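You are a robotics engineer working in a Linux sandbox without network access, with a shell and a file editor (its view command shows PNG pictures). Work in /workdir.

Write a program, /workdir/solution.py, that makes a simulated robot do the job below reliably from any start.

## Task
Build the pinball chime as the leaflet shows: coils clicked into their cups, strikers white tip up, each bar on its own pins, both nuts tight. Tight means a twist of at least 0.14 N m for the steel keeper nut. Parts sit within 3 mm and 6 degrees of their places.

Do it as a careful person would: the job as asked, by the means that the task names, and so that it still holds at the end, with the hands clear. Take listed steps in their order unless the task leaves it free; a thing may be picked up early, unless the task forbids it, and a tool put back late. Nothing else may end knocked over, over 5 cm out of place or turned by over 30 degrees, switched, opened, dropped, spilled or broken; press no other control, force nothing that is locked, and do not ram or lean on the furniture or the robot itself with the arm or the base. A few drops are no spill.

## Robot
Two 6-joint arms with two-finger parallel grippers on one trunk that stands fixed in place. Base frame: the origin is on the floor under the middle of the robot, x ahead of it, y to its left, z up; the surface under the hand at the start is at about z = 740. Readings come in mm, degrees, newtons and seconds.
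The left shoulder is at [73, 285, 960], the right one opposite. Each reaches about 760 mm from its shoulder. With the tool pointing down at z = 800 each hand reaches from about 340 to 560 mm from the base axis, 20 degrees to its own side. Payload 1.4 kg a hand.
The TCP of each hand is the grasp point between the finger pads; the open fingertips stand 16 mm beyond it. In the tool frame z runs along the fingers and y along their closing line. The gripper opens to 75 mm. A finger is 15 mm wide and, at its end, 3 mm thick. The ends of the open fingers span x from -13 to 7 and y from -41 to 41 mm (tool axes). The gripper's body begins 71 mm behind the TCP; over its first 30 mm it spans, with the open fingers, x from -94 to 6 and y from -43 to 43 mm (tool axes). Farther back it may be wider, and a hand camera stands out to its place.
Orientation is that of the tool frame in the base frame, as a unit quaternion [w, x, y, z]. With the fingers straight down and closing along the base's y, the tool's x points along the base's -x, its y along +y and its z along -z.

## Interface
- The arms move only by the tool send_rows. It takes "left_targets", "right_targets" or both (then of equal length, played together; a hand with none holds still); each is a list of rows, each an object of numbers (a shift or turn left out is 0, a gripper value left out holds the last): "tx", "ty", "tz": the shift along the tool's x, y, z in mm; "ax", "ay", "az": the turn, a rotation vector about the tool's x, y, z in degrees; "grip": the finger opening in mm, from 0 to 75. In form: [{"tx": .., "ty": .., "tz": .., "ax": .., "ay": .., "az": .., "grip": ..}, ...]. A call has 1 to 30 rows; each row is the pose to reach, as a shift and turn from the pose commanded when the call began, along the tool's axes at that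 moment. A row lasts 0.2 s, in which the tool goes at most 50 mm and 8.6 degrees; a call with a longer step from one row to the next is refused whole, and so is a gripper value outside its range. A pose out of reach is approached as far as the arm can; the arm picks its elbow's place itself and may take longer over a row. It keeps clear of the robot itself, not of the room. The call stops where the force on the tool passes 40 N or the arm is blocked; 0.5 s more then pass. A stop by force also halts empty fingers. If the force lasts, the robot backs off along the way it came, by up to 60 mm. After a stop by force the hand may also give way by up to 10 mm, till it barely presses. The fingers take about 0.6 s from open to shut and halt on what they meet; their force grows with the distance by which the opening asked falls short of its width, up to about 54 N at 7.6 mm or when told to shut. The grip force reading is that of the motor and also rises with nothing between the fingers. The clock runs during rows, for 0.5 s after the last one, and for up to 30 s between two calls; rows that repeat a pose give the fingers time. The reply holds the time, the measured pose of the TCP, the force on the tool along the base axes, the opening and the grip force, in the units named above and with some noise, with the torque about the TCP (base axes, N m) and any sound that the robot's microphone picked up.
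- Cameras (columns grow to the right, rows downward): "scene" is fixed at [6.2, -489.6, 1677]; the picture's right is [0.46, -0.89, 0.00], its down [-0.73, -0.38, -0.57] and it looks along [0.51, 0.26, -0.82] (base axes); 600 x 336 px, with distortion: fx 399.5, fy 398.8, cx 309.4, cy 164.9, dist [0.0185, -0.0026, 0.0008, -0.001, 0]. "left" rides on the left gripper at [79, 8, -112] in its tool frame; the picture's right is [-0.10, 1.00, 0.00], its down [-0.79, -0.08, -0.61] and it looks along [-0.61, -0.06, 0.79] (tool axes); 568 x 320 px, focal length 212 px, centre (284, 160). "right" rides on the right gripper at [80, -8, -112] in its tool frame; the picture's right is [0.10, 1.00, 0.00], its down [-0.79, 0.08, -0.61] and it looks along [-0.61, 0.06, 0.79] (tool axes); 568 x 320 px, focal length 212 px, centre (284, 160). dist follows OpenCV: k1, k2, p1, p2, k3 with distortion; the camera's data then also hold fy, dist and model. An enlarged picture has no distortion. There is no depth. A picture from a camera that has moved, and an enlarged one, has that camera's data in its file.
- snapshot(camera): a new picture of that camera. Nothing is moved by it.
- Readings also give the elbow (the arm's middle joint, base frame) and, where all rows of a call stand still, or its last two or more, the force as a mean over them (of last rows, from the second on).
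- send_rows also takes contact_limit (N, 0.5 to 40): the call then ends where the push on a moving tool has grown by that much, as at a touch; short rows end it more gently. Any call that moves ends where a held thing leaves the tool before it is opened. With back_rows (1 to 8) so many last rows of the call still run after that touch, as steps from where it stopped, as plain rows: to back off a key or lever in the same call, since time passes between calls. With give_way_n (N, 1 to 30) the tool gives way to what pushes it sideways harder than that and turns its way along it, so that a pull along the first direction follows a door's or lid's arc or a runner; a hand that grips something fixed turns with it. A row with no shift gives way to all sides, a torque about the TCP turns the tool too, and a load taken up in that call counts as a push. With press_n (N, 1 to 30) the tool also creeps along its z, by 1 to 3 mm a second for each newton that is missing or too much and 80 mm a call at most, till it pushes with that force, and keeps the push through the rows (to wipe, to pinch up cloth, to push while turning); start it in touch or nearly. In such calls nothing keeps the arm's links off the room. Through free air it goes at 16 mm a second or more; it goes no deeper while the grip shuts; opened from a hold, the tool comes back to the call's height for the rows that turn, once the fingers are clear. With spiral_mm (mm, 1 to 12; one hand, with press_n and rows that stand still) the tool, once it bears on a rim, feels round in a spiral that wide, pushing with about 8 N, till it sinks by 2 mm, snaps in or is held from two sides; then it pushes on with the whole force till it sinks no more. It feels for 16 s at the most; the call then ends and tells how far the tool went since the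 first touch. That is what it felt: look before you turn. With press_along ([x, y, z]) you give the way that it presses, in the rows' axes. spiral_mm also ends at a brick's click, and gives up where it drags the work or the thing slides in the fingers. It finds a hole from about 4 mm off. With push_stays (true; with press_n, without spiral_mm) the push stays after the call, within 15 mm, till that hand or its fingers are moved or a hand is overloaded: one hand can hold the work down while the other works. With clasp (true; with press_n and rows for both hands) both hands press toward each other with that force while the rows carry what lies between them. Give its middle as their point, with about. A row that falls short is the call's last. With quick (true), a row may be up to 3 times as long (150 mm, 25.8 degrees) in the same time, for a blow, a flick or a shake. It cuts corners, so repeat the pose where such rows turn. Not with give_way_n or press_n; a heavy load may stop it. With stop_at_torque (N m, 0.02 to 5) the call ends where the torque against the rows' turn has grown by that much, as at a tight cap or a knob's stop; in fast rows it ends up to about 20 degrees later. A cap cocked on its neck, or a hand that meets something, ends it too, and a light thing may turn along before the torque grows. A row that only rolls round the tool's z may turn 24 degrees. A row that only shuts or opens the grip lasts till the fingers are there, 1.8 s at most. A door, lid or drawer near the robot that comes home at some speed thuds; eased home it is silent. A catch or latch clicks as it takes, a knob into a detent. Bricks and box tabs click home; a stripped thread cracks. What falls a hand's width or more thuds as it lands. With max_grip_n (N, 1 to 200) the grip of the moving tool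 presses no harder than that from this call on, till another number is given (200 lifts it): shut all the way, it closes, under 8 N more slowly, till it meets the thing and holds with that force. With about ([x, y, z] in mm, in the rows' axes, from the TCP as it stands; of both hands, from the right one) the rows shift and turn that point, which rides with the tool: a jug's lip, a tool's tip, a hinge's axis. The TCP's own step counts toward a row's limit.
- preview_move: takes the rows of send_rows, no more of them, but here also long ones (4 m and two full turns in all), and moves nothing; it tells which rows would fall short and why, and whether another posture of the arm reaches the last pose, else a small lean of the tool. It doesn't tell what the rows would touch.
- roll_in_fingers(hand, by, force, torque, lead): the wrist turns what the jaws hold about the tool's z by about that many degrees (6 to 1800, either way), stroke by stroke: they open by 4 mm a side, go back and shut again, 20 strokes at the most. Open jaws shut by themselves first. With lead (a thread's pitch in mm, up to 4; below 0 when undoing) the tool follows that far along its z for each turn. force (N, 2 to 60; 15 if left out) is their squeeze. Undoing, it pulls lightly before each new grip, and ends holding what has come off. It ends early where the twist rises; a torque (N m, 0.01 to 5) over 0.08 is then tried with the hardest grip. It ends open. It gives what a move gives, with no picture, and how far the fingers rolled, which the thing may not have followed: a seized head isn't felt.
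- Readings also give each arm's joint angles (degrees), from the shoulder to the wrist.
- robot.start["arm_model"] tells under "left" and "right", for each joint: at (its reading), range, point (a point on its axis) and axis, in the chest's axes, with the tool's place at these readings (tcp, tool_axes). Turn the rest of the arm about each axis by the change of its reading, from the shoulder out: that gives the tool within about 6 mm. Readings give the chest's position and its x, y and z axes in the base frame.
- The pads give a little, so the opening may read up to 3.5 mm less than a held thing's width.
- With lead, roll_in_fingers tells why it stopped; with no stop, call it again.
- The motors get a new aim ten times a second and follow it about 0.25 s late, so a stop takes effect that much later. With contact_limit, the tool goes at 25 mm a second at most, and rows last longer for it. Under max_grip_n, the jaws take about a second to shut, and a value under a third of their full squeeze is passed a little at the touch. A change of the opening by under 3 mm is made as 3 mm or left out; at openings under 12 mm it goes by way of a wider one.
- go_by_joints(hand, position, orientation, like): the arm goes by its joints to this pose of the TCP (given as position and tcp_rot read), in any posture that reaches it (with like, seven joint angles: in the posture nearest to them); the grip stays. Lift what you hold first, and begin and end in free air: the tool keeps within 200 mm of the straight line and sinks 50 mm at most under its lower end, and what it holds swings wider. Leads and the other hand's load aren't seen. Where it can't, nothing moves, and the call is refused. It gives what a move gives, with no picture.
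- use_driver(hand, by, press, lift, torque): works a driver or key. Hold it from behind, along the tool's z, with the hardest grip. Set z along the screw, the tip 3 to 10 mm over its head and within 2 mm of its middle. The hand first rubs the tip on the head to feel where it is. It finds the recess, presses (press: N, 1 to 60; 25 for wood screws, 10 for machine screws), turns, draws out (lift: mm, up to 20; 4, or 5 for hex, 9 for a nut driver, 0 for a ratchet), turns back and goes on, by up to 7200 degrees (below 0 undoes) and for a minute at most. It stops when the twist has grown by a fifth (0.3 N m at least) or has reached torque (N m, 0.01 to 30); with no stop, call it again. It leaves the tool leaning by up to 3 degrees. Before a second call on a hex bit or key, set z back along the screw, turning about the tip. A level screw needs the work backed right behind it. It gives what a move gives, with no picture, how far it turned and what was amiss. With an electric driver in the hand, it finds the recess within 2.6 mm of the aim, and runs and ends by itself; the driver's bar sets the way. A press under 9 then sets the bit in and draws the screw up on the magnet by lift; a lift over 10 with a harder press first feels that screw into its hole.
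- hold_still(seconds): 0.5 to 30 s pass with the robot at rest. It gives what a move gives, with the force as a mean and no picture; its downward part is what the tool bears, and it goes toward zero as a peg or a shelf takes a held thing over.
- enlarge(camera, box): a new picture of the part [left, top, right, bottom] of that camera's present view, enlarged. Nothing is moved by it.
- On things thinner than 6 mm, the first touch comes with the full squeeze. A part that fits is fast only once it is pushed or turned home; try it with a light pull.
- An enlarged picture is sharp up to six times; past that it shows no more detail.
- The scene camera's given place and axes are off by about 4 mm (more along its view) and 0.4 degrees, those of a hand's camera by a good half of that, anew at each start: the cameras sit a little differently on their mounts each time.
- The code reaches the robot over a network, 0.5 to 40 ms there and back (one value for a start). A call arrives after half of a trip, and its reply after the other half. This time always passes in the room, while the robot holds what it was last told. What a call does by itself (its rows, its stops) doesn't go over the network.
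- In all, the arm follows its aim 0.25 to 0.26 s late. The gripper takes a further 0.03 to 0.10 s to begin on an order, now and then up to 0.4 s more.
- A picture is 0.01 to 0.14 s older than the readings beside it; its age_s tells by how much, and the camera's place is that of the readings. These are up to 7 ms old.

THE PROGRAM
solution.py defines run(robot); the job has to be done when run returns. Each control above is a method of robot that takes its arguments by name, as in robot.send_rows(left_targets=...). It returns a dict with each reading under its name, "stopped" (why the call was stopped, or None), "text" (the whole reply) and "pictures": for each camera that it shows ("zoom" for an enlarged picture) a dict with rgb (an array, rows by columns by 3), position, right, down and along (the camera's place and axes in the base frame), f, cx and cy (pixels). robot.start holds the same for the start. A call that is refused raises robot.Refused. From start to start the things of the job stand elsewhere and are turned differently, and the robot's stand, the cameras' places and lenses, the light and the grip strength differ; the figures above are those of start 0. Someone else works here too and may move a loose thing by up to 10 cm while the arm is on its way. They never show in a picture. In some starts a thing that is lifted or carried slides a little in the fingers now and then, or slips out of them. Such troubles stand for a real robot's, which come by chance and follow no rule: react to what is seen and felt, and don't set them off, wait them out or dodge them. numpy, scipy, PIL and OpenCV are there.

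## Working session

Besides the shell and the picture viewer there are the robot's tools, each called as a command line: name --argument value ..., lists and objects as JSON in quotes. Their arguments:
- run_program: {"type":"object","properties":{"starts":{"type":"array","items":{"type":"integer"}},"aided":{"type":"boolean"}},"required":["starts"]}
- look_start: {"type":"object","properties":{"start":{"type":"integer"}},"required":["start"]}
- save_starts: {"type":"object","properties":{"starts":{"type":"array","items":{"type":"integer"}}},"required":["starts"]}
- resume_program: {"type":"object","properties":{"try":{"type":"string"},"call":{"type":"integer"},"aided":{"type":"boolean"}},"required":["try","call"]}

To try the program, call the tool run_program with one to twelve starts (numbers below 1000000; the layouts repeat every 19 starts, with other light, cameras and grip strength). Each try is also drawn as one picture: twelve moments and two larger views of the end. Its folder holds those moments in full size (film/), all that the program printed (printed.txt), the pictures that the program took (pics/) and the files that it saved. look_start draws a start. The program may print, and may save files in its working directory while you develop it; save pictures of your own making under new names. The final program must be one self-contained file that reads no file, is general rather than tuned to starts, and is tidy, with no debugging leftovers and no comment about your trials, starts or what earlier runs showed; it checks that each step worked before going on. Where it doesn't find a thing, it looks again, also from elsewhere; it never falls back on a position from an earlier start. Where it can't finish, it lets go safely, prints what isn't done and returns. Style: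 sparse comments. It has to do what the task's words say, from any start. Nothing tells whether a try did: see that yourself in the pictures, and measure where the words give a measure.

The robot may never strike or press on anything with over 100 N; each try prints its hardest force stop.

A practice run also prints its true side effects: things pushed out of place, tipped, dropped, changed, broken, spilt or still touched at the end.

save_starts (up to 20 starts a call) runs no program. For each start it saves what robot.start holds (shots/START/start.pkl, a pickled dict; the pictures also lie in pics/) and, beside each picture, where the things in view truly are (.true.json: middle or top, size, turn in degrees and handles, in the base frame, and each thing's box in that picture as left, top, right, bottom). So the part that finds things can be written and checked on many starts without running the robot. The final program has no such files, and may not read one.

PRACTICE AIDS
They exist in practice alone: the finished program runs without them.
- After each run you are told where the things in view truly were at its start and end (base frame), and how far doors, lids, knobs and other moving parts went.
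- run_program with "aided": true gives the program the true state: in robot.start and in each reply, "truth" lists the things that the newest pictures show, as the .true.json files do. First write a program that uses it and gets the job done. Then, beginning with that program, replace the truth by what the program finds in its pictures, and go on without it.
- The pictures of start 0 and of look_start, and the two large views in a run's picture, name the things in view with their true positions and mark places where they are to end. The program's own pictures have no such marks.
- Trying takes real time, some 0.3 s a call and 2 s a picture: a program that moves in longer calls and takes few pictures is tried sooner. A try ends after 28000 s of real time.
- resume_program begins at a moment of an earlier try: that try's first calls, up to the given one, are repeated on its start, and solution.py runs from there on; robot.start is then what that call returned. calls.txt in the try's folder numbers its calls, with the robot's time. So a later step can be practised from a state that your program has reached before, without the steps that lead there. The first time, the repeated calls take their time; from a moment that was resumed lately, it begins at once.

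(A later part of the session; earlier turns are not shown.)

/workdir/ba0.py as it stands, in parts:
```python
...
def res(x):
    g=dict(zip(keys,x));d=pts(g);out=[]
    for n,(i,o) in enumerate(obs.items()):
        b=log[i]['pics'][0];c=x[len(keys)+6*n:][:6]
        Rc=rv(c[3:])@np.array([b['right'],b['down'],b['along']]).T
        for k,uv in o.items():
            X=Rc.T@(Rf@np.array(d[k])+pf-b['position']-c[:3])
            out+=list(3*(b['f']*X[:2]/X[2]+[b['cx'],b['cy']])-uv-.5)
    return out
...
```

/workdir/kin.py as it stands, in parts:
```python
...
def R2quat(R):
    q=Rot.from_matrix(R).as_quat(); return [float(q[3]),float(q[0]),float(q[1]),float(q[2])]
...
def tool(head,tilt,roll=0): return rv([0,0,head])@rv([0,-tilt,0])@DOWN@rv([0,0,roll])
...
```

```bash
mkdir -p /workdir/src; cd /workdir; cat > src/a_geo.py <<'EOF'
"""Builds the pinball chime: coils, strikers, bars, keeper strip, nuts.

Every pick and every placement is servoed with a hand camera: edge models of the parts are
fitted to its pictures, so the held part and its seat are measured in the same view.
"""
import cv2
import numpy as np
from scipy.spatial.transform import Rotation

UP = np.array([0.0, 0.0, 1.0])


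# ---------------------------------------------------------------- poses

def rot(v):
    return cv2.Rodrigues(np.radians(np.asarray(v, float)))[0]


def rotvec(R):
    return Rotation.from_matrix(R[:3, :3]).as_rotvec(degrees=True)


def pose(p=(0, 0, 0), R=None):
    T = np.eye(4)
    T[:3, 3] = p
    if R is not None:
        T[:3, :3] = R
    return T


def flat(x, y, z, yaw=0.0):
    return pose((x, y, z), rot((0, 0, yaw)))


def inv(T):
    return pose(-T[:3, :3].T @ T[:3, 3], T[:3, :3].T)


def apply(T, P):
    return np.asarray(P, float) @ T[:3, :3].T + T[:3, 3]


def nudge(T, d):
    """T shifted and turned along its own axes."""
    return T @ pose(d[:3], rot(d[3:]))


def gap(A, B):
    """The nudge that takes A to B."""
    D = inv(A) @ B
    return np.r_[D[:3, 3], rotvec(D)]


def unit(v):
    v = np.asarray(v, float)
    return v / np.maximum(np.linalg.norm(v, axis=-1, keepdims=True), 1e-9)


def norm(v):
    return float(np.linalg.norm(v))


def wrap(a, period=360.0):
    return (a + period / 2) % period - period / 2


def yaw_of(T):
    return float(np.degrees(np.arctan2(T[1, 0], T[0, 0])))


def lean_of(T):
    return float(np.degrees(np.arccos(np.clip(T[2, 2], -1, 1))))


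def bearing(v):
    return float(np.degrees(np.arctan2(v[1], v[0])))


def downward(heading, tilt):
    """Tool axes: the fingers point down, leaning by tilt toward heading, and close level."""
    return rot((0, 0, heading)) @ rot((0, -tilt, 0)) @ np.diag([-1.0, 1.0, -1.0])

EOF
cat > src/b_vis.py <<'EOF'

# ---------------------------------------------------------------- edge models

# How a surface differs from what lies beside it: brightness, red over green, yellow over blue.
LIGHT, DARK, RED, YELLOW, ANY = (1, 0, 0), (-1, 0, 0), (0, 1, 0), (0, 0, 1), (0, 0, 0)
CHANNELS = np.array([[1 / 3, 1 / 3, 1 / 3], [1, -1, 0], [0.5, 0.5, -1]], np.float32)
FAR, BOTH, NEAR = 1, 0, -1


class Shape:
    """Edge samples and occluding solids of an upright thing, in its own axes."""

    def __init__(self):
        self.marks = np.zeros((0, 14))
        self.walls = np.zeros((0, 9))
        self.rods = np.zeros((0, 5))
        self.boxes = np.zeros((0, 6))

    def mark(self, points, tangent, outward, tone, side=BOTH, weight=1.0):
        n = len(points)
        rows = [np.broadcast_to(np.asarray(v, float), (n, 3)) for v in (points, tangent, outward, tone)]
        self.marks = np.vstack([self.marks, np.c_[np.hstack(rows), np.full(n, side), np.full(n, weight)]])

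    def circle(self, x, y, z, r, tone, side=BOTH, hole=False, weight=1.0, n=None):
        n = n or int(np.clip(round(r) * 4, 16, 40))
        a = (np.arange(n) + 0.5) * 2 * np.pi / n
        out = np.c_[np.cos(a), np.sin(a), 0 * a]
        self.mark(out * r + (x, y, z), np.cross(UP, out), -out if hole else out, tone, side, weight)

    def line(self, a, b, outward, tone, side=BOTH, step=5.0, weight=1.0):
        a, b = np.array(a, float), np.array(b, float)
        n = max(2, round(norm(b - a) / step))
        self.mark(a + ((np.arange(n) + 0.5) / n)[:, None] * (b - a), unit(b - a), outward, tone, side, weight)

    def outline(self, x, y, z, w, l, corner, tone, side=BOTH, step=5.0, weight=1.0):
        c = np.array([x, y, z], float)
        for s in (-1, 1):
            ends = min(step, (w - 2 * corner) / 5), min(step, (l - 2 * corner) / 5)
            self.line(c + (corner - w / 2, s * l / 2, 0), c + (w / 2 - corner, s * l / 2, 0),
                      (0, s, 0), tone, side, ends[0], weight)
            self.line(c + (s * w / 2, corner - l / 2, 0), c + (s * w / 2, l / 2 - corner, 0),
                      (s, 0, 0), tone, side, ends[1], weight)

    def wall(self, x, y, z0, z1, r, tone, n=5, weight=1.0):
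        zs = z0 + (np.arange(n) + 0.5) / n * (z1 - z0)
        self.walls = np.vstack([self.walls] + [(x, y, z, r, s, *tone, weight) for z in zs for s in (-1, 1)])

    def rod(self, x, y, z0, z1, r):
        self.rods = np.vstack([self.rods, (x, y, z0, z1, r)])

    def box(self, x, y, z0, z1, w, l):
        self.boxes = np.vstack([self.boxes, (x - w / 2, y - l / 2, z0, x + w / 2, y + l / 2, z1)])

    def add(self, other, at, weight=1.0):
        """Includes another shape, shifted by at."""
        x, y, z = at
        marks, walls = other.marks.copy(), other.walls.copy()
        marks[:, :3] += at
        walls[:, :3] += at
        marks[:, -1] *= weight
        walls[:, -1] *= weight
        if weight:
            self.marks, self.walls = np.vstack([self.marks, marks]), np.vstack([self.walls, walls])
        self.rods = np.vstack([self.rods, other.rods + (x, y, z, z, 0)])
        self.boxes = np.vstack([self.boxes, other.boxes + (x, y, z, x, y, z)])
        return self

    def edges(self, eye):
        """Points, tangents, outward ways, tones, weights, and which of them face the eye."""
        m, w = self.marks, self.walls
        facing = np.sum(unit(m[:, :3] - eye) * m[:, 6:9], 1)
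        shown = (m[:, 12] == BOTH) | (facing * m[:, 12] > 0.03)
        to_eye = eye[:2] - w[:, :2]
        a = np.arctan2(to_eye[:, 1], to_eye[:, 0])
        a = a + w[:, 4] * np.arccos(np.minimum(w[:, 3] / np.maximum(np.hypot(*to_eye.T), 1e-6), 1))
        out = np.c_[np.cos(a), np.sin(a), 0 * a]
        return (np.vstack([m[:, :3], w[:, :3] + out * w[:, 3:4]]),
                np.vstack([m[:, 3:6], np.tile(UP, (len(w), 1))]), np.vstack([m[:, 6:9], out]),
                np.vstack([m[:, 9:12], w[:, 5:8]]), np.r_[m[:, 13], w[:, 8]],
                np.r_[shown, np.hypot(*to_eye.T) > 2 * w[:, 3]])

    def hides(self, P, eye, grow=-0.2):
        """Which points a solid hides from the eye."""
        D = eye - P
        D = np.where(np.abs(D) < 1e-6, 1e-6, D)[:, None]
        P = P[:, None]
        r = self.rods
        o = P[..., :2] - r[:, :2]
        a, b = np.sum(D[..., :2] ** 2, -1), np.sum(o * D[..., :2], -1)
        root = b * b - a * (np.sum(o * o, -1) - (r[:, 4] + grow) ** 2)
        half = np.sqrt(np.maximum(root, 0))
        t0, t1 = (r[:, 2] - grow - P[..., 2]) / D[..., 2], (r[:, 3] + grow - P[..., 2]) / D[..., 2]
        first = np.maximum(np.maximum((-b - half) / a, np.minimum(t0, t1)), 0)
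        last = np.minimum(np.minimum((-b + half) / a, np.maximum(t0, t1)), 1)
        hidden = ((root > 0) & (first < last)).any(1)
        t0, t1 = (self.boxes[:, :3] - grow - P) / D, (self.boxes[:, 3:] + grow - P) / D
        first, last = np.minimum(t0, t1).max(-1), np.maximum(t0, t1).min(-1)
        return hidden | (np.maximum(first, 0) < np.minimum(last, 1)).any(1)


# ---------------------------------------------------------------- pictures

class Picture:
    def __init__(self, data):
        self.rgb = np.asarray(data["rgb"])
        self.f, self.c = float(data["f"]), np.array([data["cx"], data["cy"]], float) - 0.5
        self.size = np.array(self.rgb.shape[1::-1])
        self.tones = cv2.GaussianBlur(self.rgb.astype(np.float32) @ CHANNELS.T, (0, 0), 0.8)
        U, _, V = np.linalg.svd(np.array([data["right"], data["down"], data["along"]], float).T)
        self.pose = pose(data["position"], U @ V)

    def project(self, X):
        return self.f * X[..., :2] / np.maximum(X[..., 2:], 1e-3) + self.c

    def holds(self, X, margin):
        uv = self.project(X)
        return (X[..., 2] > 10) & (uv >= margin).all(-1) & (uv <= self.size - 1 - margin).all(-1)

    def sample(self, uv):
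        uv = uv.astype(np.float32)
        return cv2.remap(self.tones, uv[..., 0], uv[..., 1], cv2.INTER_LINEAR, borderMode=cv2.BORDER_REPLICATE)


class View:
    """Pictures from one camera place, and what is known to stand in the way."""

    def __init__(self, pictures, veil=()):
        self.pictures = sorted(pictures, key=lambda p: p.f)
        self.veil = list(veil)
        self.solids = []

    def veiled(self, X):
        u = X[:, :2] / np.maximum(X[:, 2:], 1e-3)
        hidden = np.zeros(len(X), bool)
        for hull in self.veil:
            e = np.roll(hull, -1, 0) - hull
            d = u[:, None] - hull
            hidden |= (e[:, 0] * d[..., 1] - e[:, 1] * d[..., 0] >= 0).all(1)
        return hidden

    def blocked(self, X):
        hidden = self.veiled(X)
        for shape, T in self.solids:
            back = inv(T)
            hidden |= shape.hides(apply(back, X), back[:3, 3], 1.0)
        return hidden

    def source(self, X, margin=4):
        """For each point the sharpest picture that shows it, or -1."""
        which = np.full(X.shape[:-1], -1)
        for k, picture in enumerate(self.pictures):
            which[picture.holds(X, margin)] = k
        return which

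    def tones(self, X):
        which = self.source(X, 0)
        out = np.zeros(X.shape, np.float32)
        for k, picture in enumerate(self.pictures):
            if (which == k).any():
                out[which == k] = picture.sample(picture.project(X))[which == k]
        return out, which

    def visible(self, shape, T):
        """The edge samples of a shape at T (camera axes) that can be seen."""
        eye = inv(T)[:3, 3]
        P, tangent, out, tone, weight, shown = shape.edges(eye)
        X = apply(T, P)
        u = X[:, :2] / np.maximum(X[:, 2:], 1e-3)
        along, across = ((v @ T[:3, :3].T) for v in (tangent, out))
        along, across = (v[:, :2] - u * v[:, 2:] for v in (along, across))
        normal = unit(along[:, ::-1] * (1, -1))
        normal *= np.where(np.sum(normal * across, 1) < 0, -1, 1)[:, None]
        shown = shown & (self.source(X) >= 0) & (np.hypot(*along.T) > 0.15)
        k = np.flatnonzero(shown)
        k = k[~(shape.hides(P[k] + 0.4 * out[k], eye) | self.blocked(X[k]))]
        return k, P[k], X[k], normal[k], tone[k], weight[k]

    def find_edges(self, X, normal, tone, reach):
        """Offsets (mm) and strengths of the likeliest steps across each expected edge."""
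        offset, strength = np.zeros((len(X), 4)), np.zeros((len(X), 4))
        which, grain = self.source(X), np.ones(len(X))
        for k, picture in enumerate(self.pictures):
            i = np.flatnonzero(which == k)
            if not len(i):
                continue
            grain[i] = X[i, 2] / picture.f
            half = int(np.clip(reach / np.median(grain[i]), 3, 50)) + 2
            s = np.arange(-half, half + 1)
            uv = picture.project(X[i])[:, None] + s[:, None] * normal[i, None]
            side = 1.5 * normal[i, None, ::-1] * (1, -1)
            line = (picture.sample(uv) + picture.sample(uv + side) + picture.sample(uv - side)) / 3
            step = (line[:, :-2] - line[:, 2:]) / (line[:, 1:-1, :1] + 25)
            r = np.where(tone[i].any(1)[:, None], np.sum(step * tone[i, None], -1),
                         np.sqrt(np.sum(step ** 2 * (1, 0.5, 0.3), -1)))
            a, b, c = r[:, :-2], r[:, 1:-1], r[:, 2:]
            peak = np.where((b > a) & (b >= c) & (b > 0), b, 0)
            peak = peak * (peak > 0.3 * cv2.dilate(peak, np.ones((1, 9), np.uint8)))
            place = s[2:-2] + 0.5 * (a - c) / np.minimum(a - 2 * b + c, -1e-6)
            best = np.argsort(-peak * np.exp(-(s[2:-2] / half) ** 2), 1)[:, :4]
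            peak = np.take_along_axis(peak, best, 1)
            offset[i] = np.where(peak > 0, np.take_along_axis(place, best, 1), 0) * grain[i, None]
            strength[i] = peak ** 3 / (peak ** 3 + 0.055 ** 3)
        return offset, strength, grain


class Fit:
    """A shape's pose in camera axes, refined on the edges of a view.

    sigma is the trust in the start pose along the shape's axes (mm, degrees), about pivot.
    """

    def __init__(self, view, shape, T, sigma, reach, pivot=(0, 0, 0)):
        self.T, self.score, self.count, self.info = T, 0.0, 0, np.zeros((6, 6))
        shift = pose(pivot)
        start, prior = T @ shift, np.diag(1 / np.asarray(sigma, float) ** 2)
        T, width = start, reach / 2
        for _ in range(14):
            _, P, X, normal, tone, weight = view.visible(shape, T @ inv(shift))
            if len(P) < 6:
                return
            offset, strength, grain = view.find_edges(X, normal, tone, 2.5 * width)
            sharp = 0.1 + 0.7 * grain
            way = np.c_[normal, -np.sum(normal * X[:, :2], 1) / X[:, 2]] @ T[:3, :3]
            J = np.c_[way, np.radians(np.cross(P - pivot, way))]
            away, d = gap(start, T), np.zeros(6)
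            spread = np.maximum(width, sharp)[:, None]
            for _ in range(4):
                like = strength * np.exp(-0.5 * ((offset - (J @ d)[:, None]) / spread) ** 2)
                total = like.sum(1)
                aim = (like * offset).sum(1) / np.maximum(total, 1e-9)
                w = weight * total / (total + 0.25) / np.maximum(0.4 * width, sharp) ** 2 / 4
                info = J.T @ (J * w[:, None])
                d = np.linalg.solve(info + prior, J.T @ (w * aim) - prior @ away)
            T = nudge(T, d)
            if width < 0.2 and np.abs(J @ d).mean() < 0.02:
                break
            width *= 0.6
        self.points, self.near = P, (strength * np.exp(
            -0.5 * ((offset - (J @ d)[:, None]) / (1.3 * sharp[:, None])) ** 2)).max(1)
        self.T, self.info, self.count = T @ inv(shift), info, len(P)
        self.score = float(self.near @ weight / weight.sum())
        self.spread = np.sqrt(np.diag(np.linalg.inv(info + prior)))

EOF
cat > dev.py <<'EOF'
import glob,pickle,os,sys
import numpy as np,cv2
np.set_printoptions(precision=2,suppress=True,linewidth=200)
def source(upto='z'):
    return ''.join(open(f).read() for f in sorted(glob.glob('/workdir/src/*.py')) if os.path.basename(f)[0]<=upto)
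exec(compile(source(),'src','exec'))
def canvas(view,S=3):
    b=view.pictures[0];W,H=b.size
    M=cv2.resize(b.rgb,(int(W*S),int(H*S)),interpolation=cv2.INTER_CUBIC)
    F=b.f*S;C=(b.c+.5)*S-.5
    for p in view.pictures[1:]:
        k=F/p.f;A=np.array([[k,0,C[0]-k*p.c[0]],[0,k,C[1]-k*p.c[1]]])
        cv2.warpAffine(p.rgb,A,M.shape[1::-1],M,flags=cv2.INTER_LINEAR,borderMode=cv2.BORDER_TRANSPARENT)
    return M,F,C
def draw(view,items,out=None,S=3,crop=True):
    M,F,C=canvas(view,S);U=[]
    for h in view.veil: cv2.polylines(M,[np.int32(h*F+C)],True,(255,0,255),1)
    for shape,T in items:
        k,P,X,n,tone,w=view.visible(shape,T)
        if not len(k): continue
        off,st,g=view.find_edges(X,n,tone,1.0)
        near=(st*np.exp(-.5*(off/(1.3*(0.1+0.7*g[:,None])))**2)).max(1)
        uv=F*X[:,:2]/X[:,2:]+C;U.append(uv)
        for u,nn,q in zip(uv,n,near):
            t=np.array([nn[1],-nn[0]])*1.5
            cv2.line(M,tuple(np.int32((u-t)*16)),tuple(np.int32((u+t)*16)),(0,255,0) if q>.4 else (255,255,0),1,cv2.LINE_AA,4)
    if crop and U:
        U=np.vstack(U);a=np.maximum(U.min(0)-25,0).astype(int);b=(U.max(0)+25).astype(int)
        M=M[a[1]:b[1],a[0]:b[0]]
    if out: cv2.imwrite(out,M[...,::-1])
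    return M
def tile(ims,out,width=1900):
    rows=[];cur=[];w=0
    for i in ims:
        if w+i.shape[1]>width and cur: rows.append(cur);cur=[];w=0
        cur.append(i);w+=i.shape[1]+4
    rows.append(cur)
    H=sum(max(i.shape[0] for i in r)+4 for r in rows);W=max(sum(i.shape[1]+4 for i in r) for r in rows)
    M=np.zeros((H,W,3),np.uint8);y=0
    for r in rows:
        x=0
        for i in r: M[y:y+i.shape[0],x:x+i.shape[1]]=i;x+=i.shape[1]+4
        y+=max(i.shape[0] for i in r)+4
    cv2.imwrite(out,M[...,::-1])
def calibrate(build,g,free,cases,rounds=4,reach=1.5,sigma=(20,20,20,6,6,6),verbose=True):
    """cases: list of [view,T]; refines geometry g and the poses."""
    for it in range(rounds):
        sh=build(g);A=np.zeros((len(free),)*2);b=np.zeros(len(free));rs=[]
        alts=[build(dict(g,**{k:g[k]+1e-3})) for k in free]
        for c in cases:
            view,T=c[:2]
            f=Fit(view,sh,T,sigma,reach);c[1]=T=f.T
            k,P,X,n,tone,w=view.visible(sh,T)
            wd=max(reach*0.6**it/1.5,0.25)
            off,st,gr=view.find_edges(X,n,tone,2.5*wd)
            like=st*np.exp(-.5*(off/wd)**2);j=like.argmax(1);tot=like.max(1);aim=off[np.arange(len(j)),j]
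            way=np.c_[n,-np.sum(n*X[:,:2],1)/X[:,2]]@T[:3,:3]
            J=np.c_[way,np.radians(np.cross(P,way))];eye=inv(T)[:3,3]
            Jg=np.array([np.sum((a.edges(eye)[0][k]-P)*way,1)/1e-3 for a in alts]).T
            ww=tot/(tot+.25)/(0.1+.7*gr)**2
            H=J.T@(J*ww[:,None])+np.diag(1/np.array(sigma,float)**2);B=J.T@(Jg*ww[:,None])
            A+=Jg.T@(Jg*ww[:,None])-B.T@np.linalg.solve(H,B);b+=Jg.T@(ww*aim)-B.T@np.linalg.solve(H,J.T@(ww*aim))
            rs.append(f.score)
        A+=np.eye(len(free))*.3
        d=np.linalg.solve(A,b);sd=np.sqrt(np.diag(np.linalg.inv(A)))
        for k,x in zip(free,d): g[k]+=x
    if verbose: print(np.array(rs),' '.join(f'{k}={g[k]:.2f}({s:.2f})' for k,s in zip(free,sd)))
    return g
EOF
cat > cal1.py <<'EOF'
from dev import *
log=pickle.load(open('runs/004_start2/log.pkl','rb'))
def build(g):
    s=Shape();t=g['t']
    s.box(0,0,0,t,230,140)
    s.outline(0,0,t,230,140,7,RED,FAR);s.outline(0,0,t,230,140,7,ANY,NEAR);s.outline(0,0,0,230,140,7,DARK,NEAR)
    for i,x in enumerate((-g['pitch'],0,g['pitch'])):
        yf=g[f'yf{i}'];yc=g[f'yc{i}']
        s.circle(x,yc,g['zc'],g['ro'],LIGHT,n=40);s.circle(x,yc,g['zc'],g['ri'],LIGHT,hole=True,n=40)
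        s.outline(g[f'xl{i}'],g['yl'],t,g['lw'],g['ll'],0.5,LIGHT,step=100)
        for y in (yf,g['yr']):
            s.rod(x,y,t,g['zg0'],g['rp']);s.wall(x,y,20,g['zg0'],g['rp'],ANY)
            s.rod(x,y,g['zg0'],g['zg'],g['rg']);s.circle(x,y,g['zg'],g['rg'],RED,FAR,n=28);s.circle(x,y,g['zg0'],g['rg'],RED,NEAR,n=28)
            s.rod(x,y,g['zg'],g['zp']-1,g['rn']);s.wall(x,y,g['zg'],g['zp']-2,g['rn'],ANY);s.circle(x,y,g['zg'],g['rn'],RED,NEAR,hole=False,n=16);s.marks[-16:,10]=-1
            s.circle(x,y,g['zp'],g['rt'],LIGHT,n=16)
    for x in (-g['xs'],g['xs']):
        y=g['yr']
        s.rod(x,y,t,g['zs'],g['rs']);s.wall(x,y,20,g['zs'],g['rs'],ANY);s.circle(x,y,g['zs'],g['rs'],LIGHT,n=24)
        s.rod(x,y,g['zs'],g['zt']-1,g['rb']);s.wall(x,y,g['zs'],g['zt']-2,g['rb'],ANY);s.circle(x,y,g['zt'],g['rbt'],ANY,n=16)
    return s
g=dict(t=4,pitch=57.6,yc0=-5.5,yc1=.4,yc2=6,zc=6.5+3,yr=42.9,yf0=-54.2,yf1=-42.6,yf2=-31.1,zg=63,zg0=60,zp=75.8,xs=103,zs=69,zt=83.7,yl=-62,xl0=-38.2,xl1=18.7,xl2=75.4,lw=20,ll=10,ro=19.5,ri=16.7,rp=4.5,rg=7,rn=2.5,rt=1.6,rs=6,rb=3,rbt=2)
F=flat(502,109,740,-78)
veil=[np.array(h,float) for h in ([[690,400],[712,410],[712,960],[560,960],[415,700]],[[1012,370],[1040,380],[1370,700],[1200,960],[1050,960]],[[560,760],[880,680],[1300,660],[1300,960],[560,960]])]
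veil=[(h-[852,480])/637.5 for h in veil]
veil=[cv2.convexHull(np.float32(h))[:,0].astype(float) for h in veil]
cases=[]
for i in range(8):
    v=View([Picture(p) for p in log[i]['pics']],veil)
    C=v.pictures[0].pose.copy();C[:3,:3]=rot([-.2,1.5,2.95])@C[:3,:3];C[:3,3]+=[3,-1.5,4.4]
    T=inv(C)@F
    f=Fit(View(v.pictures[:1],veil),build(g),T,(20,20,20,3,3,3),12)
    cases.append([v,f.T]);print(i,f.score,f.count)
g=calibrate(build,g,list(g),cases,rounds=6,reach=3)
g=calibrate(build,g,list(g),cases,rounds=6,reach=1.5)
pickle.dump((g,[c[1] for c in cases]),open('tmp/cal1.pkl','wb'))
tile([draw(c[0],[(build(g),c[1])]) for c in cases[:4]],'tmp/a.png',2000)
EOF
time python3 cal1.py
```

```text
0 0.748962932824217 841
1 0.7086077060273791 905
2 0.717757776062818 842
3 0.7540553610295443 811
4 0.7777763925076943 773
5 0.7196660608204806 739
6 0.7635025061005841 870
7 0.7429515372248274 704
[0.92 0.9  0.87 0.89 0.88 0.87 0.92 0.88] t=4.05(0.12) pitch=56.01(0.02) yc0=-7.01(0.04) yc1=-1.49(0.04) yc2=3.99(0.05) zc=10.62(0.13) yr=39.97(0.06) yf0=-54.04(0.05) yf1=-43.03(0.05) yf2=-32.02(0.05) zg=64.28(0.14) zg0=61.45(0.14) zp=77.13(0.13) xs=100.02(0.05) zs=70.75(0.14) zt=84.65(0.14) yl=-61.94(0.03) xl0=-38.03(0.05) xl1=18.05(0.04) xl2=74.17(0.06) lw=20.34(0.06) ll=8.28(0.05) ro=19.48(0.02) ri=16.26(0.02) rp=4.50(0.02) rg=6.78(0.02) rn=2.54(0.01) rt=2.51(0.02) rs=6.01(0.02) rb=2.42(0.03) rbt=2.51(0.03)
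[0.92 0.9  0.87 0.89 0.88 0.87 0.92 0.88] t=3.96(0.13) pitch=56.01(0.02) yc0=-7.01(0.04) yc1=-1.48(0.04) yc2=3.99(0.05) zc=10.54(0.13) yr=39.97(0.06) yf0=-54.03(0.05) yf1=-43.03(0.05) yf2=-32.01(0.05) zg=64.20(0.14) zg0=61.36(0.14) zp=77.06(0.14) xs=100.02(0.05) zs=70.66(0.14) zt=84.57(0.14) yl=-61.94(0.03) xl0=-38.04(0.05) xl1=18.05(0.04) xl2=74.17(0.06) lw=20.34(0.06) ll=8.28(0.05) ro=19.48(0.02) ri=16.26(0.02) rp=4.50(0.02) rg=6.78(0.02) rn=2.54(0.01) rt=2.51(0.02) rs=6.01(0.02) rb=2.41(0.03) rbt=2.52(0.03)
real	0m8.537s
user	0m7.983s
sys	0m0.568s
```

View /workdir/tmp/a.png

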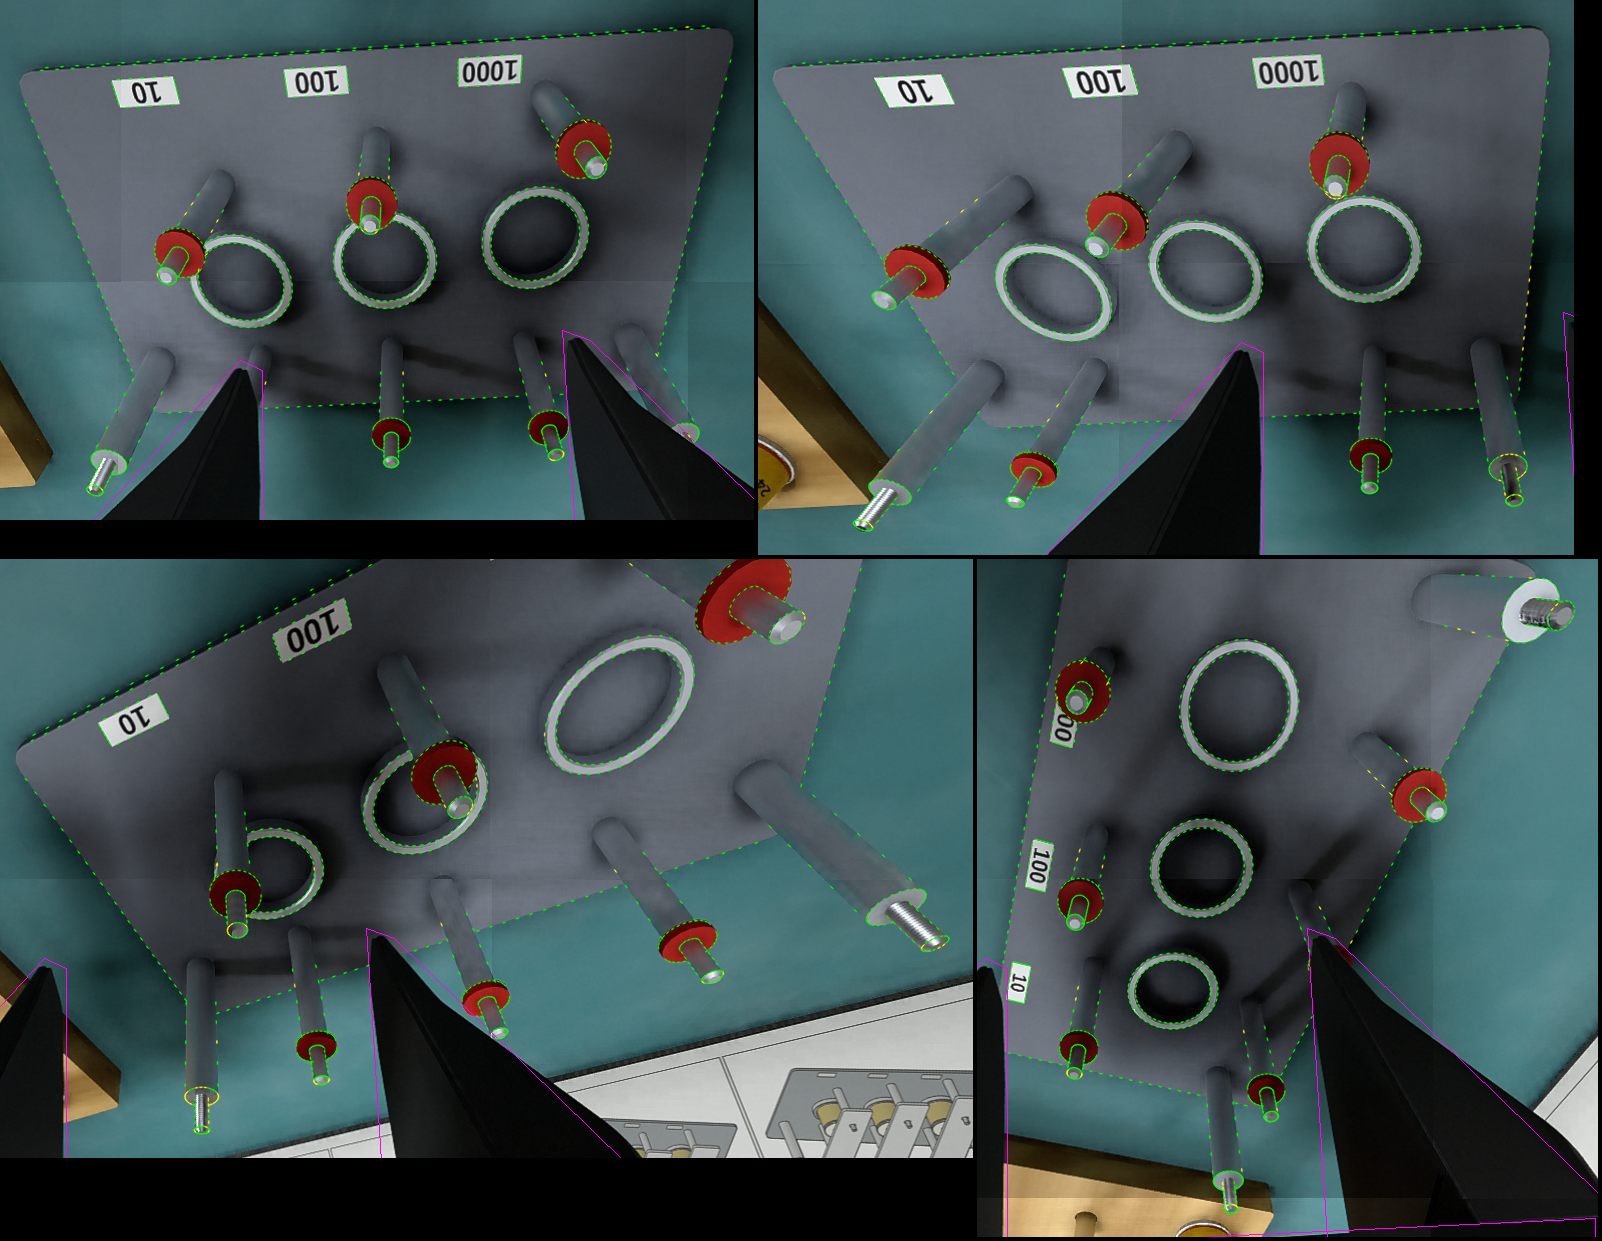

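```bash
cd /workdir; cat > cal2.py <<'EOF'
from dev import *
log=pickle.load(open('runs/004_start2/log.pkl','rb'))
veil=[np.array(h,float) for h in ([[690,400],[712,410],[712,960],[560,960],[415,700]],[[1012,370],[1040,380],[1370,700],[1200,960],[1050,960]],[[560,760],[880,680],[1300,660],[1300,960],[560,960]])]
veil=[(h-[852,480])/637.5 for h in veil]
veilL=[cv2.convexHull(np.float32(h))[:,0].astype(float) for h in veil]
veilR=[cv2.convexHull(np.float32(h*[-1,1]-[.01,-.015]))[:,0].astype(float) for h in veil]
def build(g):
    s=Shape();t=21
    s.box(0,0,0,t,190,200)
    s.outline(0,0,t,190,200,6,YELLOW,FAR);s.outline(0,0,t,190,200,6,ANY,NEAR);s.outline(0,0,g['b0'],190,200,6,YELLOW,NEAR)
    for k in (-1,0,1):
        x,y=k*g['cx'],g['cy']
        s.rod(x,y,t,g['cz'],g['cr2']);s.rod(x,y,g['cz1'],g['cz'],g['cr'])
        s.circle(x,y,g['cz'],g['cr'],LIGHT,FAR);s.circle(x,y,g['cz'],g['ch'],LIGHT,hole=True)
        s.circle(x,y,g['cz1'],g['cr'],LIGHT,NEAR)
        s.wall(x,y,t+6,t+34,g['cr2'],YELLOW,8)
        s.circle(x,y,g['cy1'],g['cr2'],(0,-1,0.5),NEAR);s.marks[-40:,9:12]*=-1;s.circle(x,y,g['cy0'],g['cr2'],(0,-1,0.5),NEAR)
        x,y=k*g['sx'],g['sy']
        s.rod(x,y,t,g['sz1'],g['sr']);s.wall(x,y,t+3,g['sz0'],g['sr'],ANY);s.wall(x,y,g['sz0'],g['sz1'],g['sr2'],(1,0,-.5),4)
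        s.circle(x,y,g['sz0'],g['sr2'],(1,0,-.5),NEAR);s.circle(x,y,g['sz'],g['st'],LIGHT,FAR)
        s.circle(x,y,t,g['sh'],DARK,NEAR)
    for k in (-1,1):
        x,y=k*g['nx'],g['ny']
        s.rod(x,y,t,g['nz'],g['nr']);s.circle(x,y,g['nz'],g['nr'],(0,0,-1));s.circle(x,y,g['nz'],g['nh'],LIGHT,hole=True)
    return s
g=dict(b0=0,cx=64,cy=68,cz=61,cz1=58,cr=16,cr2=15,ch=6.5,cy0=26,cy1=56,sx=62.5,sy=0,sz=61,sz1=57,sz0=52,sr=5.5,sr2=5.5,st=3,sh=6.5,nx=35,ny=-64.5,nz=35,nr=9.7,nh=3)
F=flat(556,-156,740,-77)
cases=[]
for i in range(14,19):
    v=View([Picture(p) for p in log[i]['pics']],veilR)
    C=v.pictures[0].pose.copy()
    T=inv(C)@F
    f=max((Fit(View(v.pictures[:1],veilR),build(g),pose((a,b,0))@T,(20,20,20,3,3,3),14) for a in(-10,0,10) for b in (-10,0,10)),key=lambda f:f.score)
    cases.append([v,f.T]);print(i,f.score,f.count)
g=calibrate(build,g,list(g),cases,rounds=6,reach=3)
g=calibrate(build,g,list(g),cases,rounds=6,reach=1.5)
tile([draw(c[0],[(build(g),c[1])]) for c in cases[:4]],'tmp/a.png',2000)
for c in cases:
    C=c[0].pictures[0].pose;Ct=F@inv(c[1]);print('R err',Ct[:3,3]-C[:3,3],rotvec(Ct[:3,:3]@C[:3,:3].T))
_,Ts=pickle.load(open('tmp/cal1.pkl','rb'))
for i,T in enumerate(Ts):
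    C=Picture(log[i]['pics'][0]).pose;Ct=flat(502,109,742,-78)@inv(T);r=log[i]['r']
    q=r['left_tcp_rot'];Tt=pose(r['left_position'],Rotation.from_quat(q[1:]+q[:1]).as_matrix());E=Ct@inv(C)@Tt
    print('L err cam',Ct[:3,3]-C[:3,3],'tcp',E[:3,3]-Tt[:3,3],rotvec(Ct[:3,:3]@C[:3,:3].T),r['left_joint angles'],gap(np.eye(4),inv(Tt)@C))
def bar(L,sp):
  def b(g):
    s=Shape();s.box(0,0,-g['t'],0,32,L)
    s.outline(0,0,0,32,L,4,ANY);s.outline(0,0,-g['t'],32,L,4,ANY,NEAR)
    for k in(-1,1): s.circle(0,k*g['h'],0,g['r'],LIGHT,hole=True)
    return s
  return b,dict(t=4,h=sp/2,r=3.3)
def strip(g):
    s=Shape();s.box(0,0,-g['t'],0,224,20)
    s.outline(0,0,0,224,20,4,RED,FAR);s.outline(0,0,-g['t'],224,20,4,RED,NEAR)
    for k in(-1,0,1): s.circle(k*g['h'],0,0,g['r'],RED,hole=True)
    for k in(-1,1): s.circle(k*g['h2'],0,0,g['r2'],RED,hole=True)
    return s
ims=[]
for (b,g),F,idx in ((bar(170,94),flat(476,335,758,-48),(8,9)),(bar(130,72),flat(432,384,758,-48),(8,10)),(bar(150,83),flat(388,433,758,-48),(8,10,11)),((strip,dict(t=5,h=56,h2=100,r=3.5,r2=3.5)),flat(332,238,759,-78),(11,12,13))):
    cases=[]
    for i in idx:
        v=View([Picture(p) for p in log[i]['pics']],veilL)
        C=v.pictures[0].pose.copy();C[:3,:3]=rot([-.2,1.5,2.95])@C[:3,:3];C[:3,3]+=[3,-1.5,4.4]
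        T=inv(C)@F
        f=max((Fit(v,b(g),pose((a,bb,0))@T,(20,20,20,3,3,3),5) for a in(-5,0,5) for bb in (-5,0,5)),key=lambda f:f.score)
        cases.append([v,f.T])
    g=calibrate(b,g,list(g),cases,rounds=6,reach=1.5)
    ims.append(draw(cases[0][0],[(b(g),cases[0][1])]))
tile(ims,'tmp/b.png')
EOF
time python3 cal2.py
```

```text
14 0.7353593161655417 544
15 0.7359640906106266 529
16 0.7551963386459792 410
17 0.6965024596893097 627
18 0.7076231447531628 593
[0.88 0.88 0.86 0.86 0.86] b0=0.86(0.20) cx=63.96(0.04) cy=68.17(0.10) cz=60.52(0.08) cz1=57.85(0.09) cr=15.90(0.04) cr2=15.47(0.03) ch=5.63(0.03) cy0=26.02(0.10) cy1=55.89(0.08) sx=62.09(0.03) sy=0.47(0.07) sz=60.46(0.14) sz1=57.00(1.83) sz0=52.43(0.08) sr=5.46(0.03) sr2=5.62(0.03) st=3.29(0.10) sh=6.50(0.00) nx=35.07(0.03) ny=-64.67(0.07) nz=34.13(0.11) nr=9.65(0.02) nh=2.59(0.03)
[0.88 0.88 0.86 0.86 0.87] b0=0.86(0.20) cx=63.96(0.04) cy=68.17(0.10) cz=60.52(0.08) cz1=57.85(0.09) cr=15.90(0.04) cr2=15.48(0.03) ch=5.63(0.03) cy0=26.02(0.10) cy1=55.89(0.08) sx=62.09(0.03) sy=0.48(0.07) sz=60.52(0.14) sz1=57.00(1.83) sz0=52.43(0.08) sr=5.46(0.03) sr2=5.62(0.03) st=3.22(0.09) sh=6.50(0.00) nx=35.08(0.03) ny=-64.66(0.07) nz=34.14(0.11) nr=9.65(0.02) nh=2.59(0.03)
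R err [-5.81  4.43 -0.59] [-1.77 -2.19  1.42]
R err [-6.31  4.28 -0.37] [-1.76 -2.12  0.85]
R err [-5.89  3.15 -0.89] [-1.71 -2.34  1.65]
R err [-3.2   0.76  4.22] [-1.62 -2.28  1.7 ]
R err [-5.5   6.9  -3.06] [-1.76 -2.22  1.73]
L err cam [ 3.85 -1.84  4.76] tcp [-0.54  2.22  1.62] [-0.19  2.04  2.91] [22.4, 51.6, 0.0, 54.4, 69.6, 92.8, 34.0] [  79.77    7.92 -111.76  -28.34  -31.4    91.83]
L err cam [ 3.28 -1.99  4.8 ] tcp [-1.03  1.73  1.78] [-0.45  1.94  3.02] [15.8, 44.5, 0.0, 72.4, 58.9, 92.7, 27.8] [  79.46    7.69 -111.9   -28.42  -31.33   91.77]
L err cam [ 0.49 -1.14  3.25] tcp [-1.92  3.37 -0.71] [-0.03  2.24  2.56] [32.1, 50.8, 0.0, 60.0, 55.1, 95.4, 21.4] [  79.48    7.82 -112.03  -28.36  -31.35   91.72]
L err cam [-3.09  2.76  2.13] tcp [-2.42  4.91  0.96] [0.19 1.57 3.02] [27.4, 58.2, 0.0, 42.6, 79.0, 90.2, -32.6] [  79.42    7.76 -112.08  -28.33  -31.39   91.8 ]
L err cam [9.71 0.29 3.5 ] tcp [2.19 1.96 1.63] [-0.27  2.1   2.96] [19.0, 48.3, 0.0, 61.9, 70.2, 89.9, 78.7] [  79.29    8.06 -111.84  -28.38  -31.31   91.8 ]
L err cam [ 2.37 -1.54  3.15] tcp [-1.35  2.81 -0.97] [-0.47  2.06  2.61] [29.2, 32.8, 0.0, 92.1, 39.9, 103.0, 39.4] [  79.35    7.7  -112.03  -28.39  -31.3    91.73]
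L err cam [ 1.05 -2.74  3.92] tcp [-2.12  1.53  0.49] [-0.21  2.04  2.74] [24.3, 51.6, 0.0, 40.1, 78.7, 94.2, 24.0] [  79.42    7.89 -112.06  -28.35  -31.25   91.83]
L err cam [-3.04 10.76 -1.48] tcp [-2.11  8.87 -0.52] [-0.01  1.59  3.16] [27.4, 52.3, 0.0, 56.8, 71.2, 90.2, -82.3] [  79.67    7.61 -111.76  -28.44  -31.4    91.78]
[0.91 0.99] t=3.43(0.56) h=46.67(0.12) r=2.91(0.04)
[0.98 0.96] t=4.66(0.21) h=35.88(0.08) r=2.99(0.04)
[0.97 0.98 0.96] t=4.56(0.21) h=41.37(0.08) r=2.97(0.04)
[0.94 0.96 0.93] t=5.18(0.20) h=55.95(0.08) h2=99.94(0.10) r=3.46(0.03) r2=2.93(0.04)
real	0m8.998s
user	0m8.873s
sys	0m0.347s
```

View /workdir/tmp/a.png

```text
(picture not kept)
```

```bash
cd /workdir; cat kin.py > solution.py; cat >> solution.py <<'EOF'
import pickle,time
def run(robot):
    s = robot.start
    log=[]
    st={'r':s}
    def go(h,p,R):
        try: r=robot.go_by_joints(hand=h,position=[float(x) for x in p],orientation=R2quat(R))
        except robot.Refused as e:
            print('refused',p,e); return False
        st['r']=robot.hold_still(seconds=0.5)
        return True
    def mosaic(h,tag,n=3):
        pics=[robot.snapshot(camera=h)['pictures'][h]]
        for j in range(n):
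            for i in range(n):
                w,hh=568/n,320/n
                pics.append(robot.enlarge(camera=h,box=[round(i*w),round(j*hh),round((i+1)*w),round((j+1)*hh)])['pictures']['zoom'])
        r={k:v for k,v in st['r'].items() if k not in('pictures','text')}
        log.append(dict(hand=h,tag=tag,pics=pics,r=r))
    go('left',[400,120,960],tool(-90,25))
    for p,hd,t in [([400,-60,880],0,0),([420,-60,880],90,0),([400,-80,880],45,0)]:
        if go('right',p,tool(hd,t)): mosaic('left','other')
    go('right',[340,-200,950],tool(-20,0))
    go('left',[340,200,950],tool(20,0))
    for g in (75,50,25,0):
        st['r']=robot.send_rows(right_targets=[{'grip':g}]*4,left_targets=[{'grip':g}]*4)
        for h in('left','right'): mosaic(h,'fing')
    pickle.dump(log,open('log.pkl','wb'))
EOF
```

```text
(no output)
```

run_program --starts '[2]' --aided true

```text
start 2: the program ran to its end; ended at 24 s after 126 calls; force stops 0; side effects: none; picture: runs/005_start2/film.png
truly, at the start (base frame, mm): chime frame middle [502.0, 109.0, 784.0], turned -78.0 degrees; chime striker middle [542.0, -95.0, 773.0], turned -77.0 degrees; long chime bar middle [476.0, 335.0, 756.0], turned -48.0 degrees; chime striker middle [556.0, -156.0, 773.0], turned -77.0 degrees; medium chime bar middle [388.0, 433.0, 756.0], turned -48.0 degrees; chime striker middle [569.0, -216.0, 773.0], turned -77.0 degrees; short chime bar middle [432.0, 384.0, 756.0], turned -48.0 degrees; red keeper strip middle [332.0, 238.0, 756.0], turned -78.0 degrees; chime coil middle [608.0, -78.0, 781.0], turned -77.0 degrees; chime coil middle [622.0, -141.0, 781.0], turned -77.0 degrees; chime coil middle [636.0, -203.0, 781.0], turned -77.0 degrees; steel keeper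 nut middle [485.0, -136.0, 768.0], turned -77.0 degrees; steel keeper nut middle [500.0, -204.0, 768.0], turned -77.0 degrees; keeper rest middle [332.0, 238.0, 747.0], turned 12.0 degrees; chime bar rest middle [432.0, 384.0, 747.0], turned -48.0 degrees; chime parts block middle [556.0, -156.0, 750.0], turned -77.0 degrees
truly, at the end (base frame, mm): chime frame middle [502.0, 109.0, 784.0], turned -78.0 degrees; chime striker middle [542.0, -95.0, 773.0], turned -77.0 degrees; long chime bar middle [476.0, 335.0, 756.0], turned -48.0 degrees; chime striker middle [556.0, -156.0, 773.0], turned -77.0 degrees; medium chime bar middle [388.0, 433.0, 756.0], turned -48.0 degrees; chime striker middle [569.0, -216.0, 773.0], turned -77.0 degrees; short chime bar middle [432.0, 384.0, 756.0], turned -48.0 degrees; red keeper strip middle [332.0, 238.0, 756.0], turned -78.0 degrees; chime coil middle [608.0, -78.0, 781.0], turned -77.0 degrees; chime coil middle [622.0, -141.0, 781.0], turned -77.0 degrees; chime coil middle [636.0, -203.0, 781.0], turned -77.0 degrees; steel keeper nut middle [485.0, -136.0, 768.0], turned -77.0 degrees; steel keeper nut middle [500.0, -204.0, 768.0], turned -77.0 degrees; keeper rest middle [332.0, 238.0, 747.0], turned 12.0 degrees; chime bar rest middle [432.0, 384.0, 747.0], turned -48.0 degrees; chime parts block middle [556.0, -156.0, 750.0], turned -77.0 degrees
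```

```bash
cd /workdir; cat > f1.py <<'EOF'
from dev import *
log=pickle.load(open('runs/005_start2/log.pkl','rb'))
print([(l['tag'],l['hand']) for l in log])
ims=[]
for i in (0,1,2):
    M,F,C=canvas(View([Picture(p) for p in log[i]['pics']]))
    M=(255*(M/255.)**0.55).astype(np.uint8)
    ims.append(M[:760,500:1150])
tile(ims,'tmp/a.png',2000)
ims=[]
for i in (3,7):
    M,F,C=canvas(View([Picture(p) for p in log[i]['pics']]))
    M=(255*(M/255.)**0.55).astype(np.uint8)
    M=np.ascontiguousarray(M)
    for x in range(400,1400,100):
        cv2.line(M,(x,330),(x,340),(255,255,0));cv2.putText(M,str(x),(x,355),0,.4,(255,255,0))
    for y in range(400,960,100):
        cv2.line(M,(380,y),(390,y),(255,255,0));cv2.putText(M,str(y),(392,y),0,.4,(255,255,0))
    ims.append(M[330:,380:1380])
tile(ims,'tmp/b.png',2100)
EOF
python3 f1.py
```

```text
[('other', 'left'), ('other', 'left'), ('other', 'left'), ('fing', 'left'), ('fing', 'right'), ('fing', 'left'), ('fing', 'right'), ('fing', 'left'), ('fing', 'right'), ('fing', 'left'), ('fing', 'right')]
```

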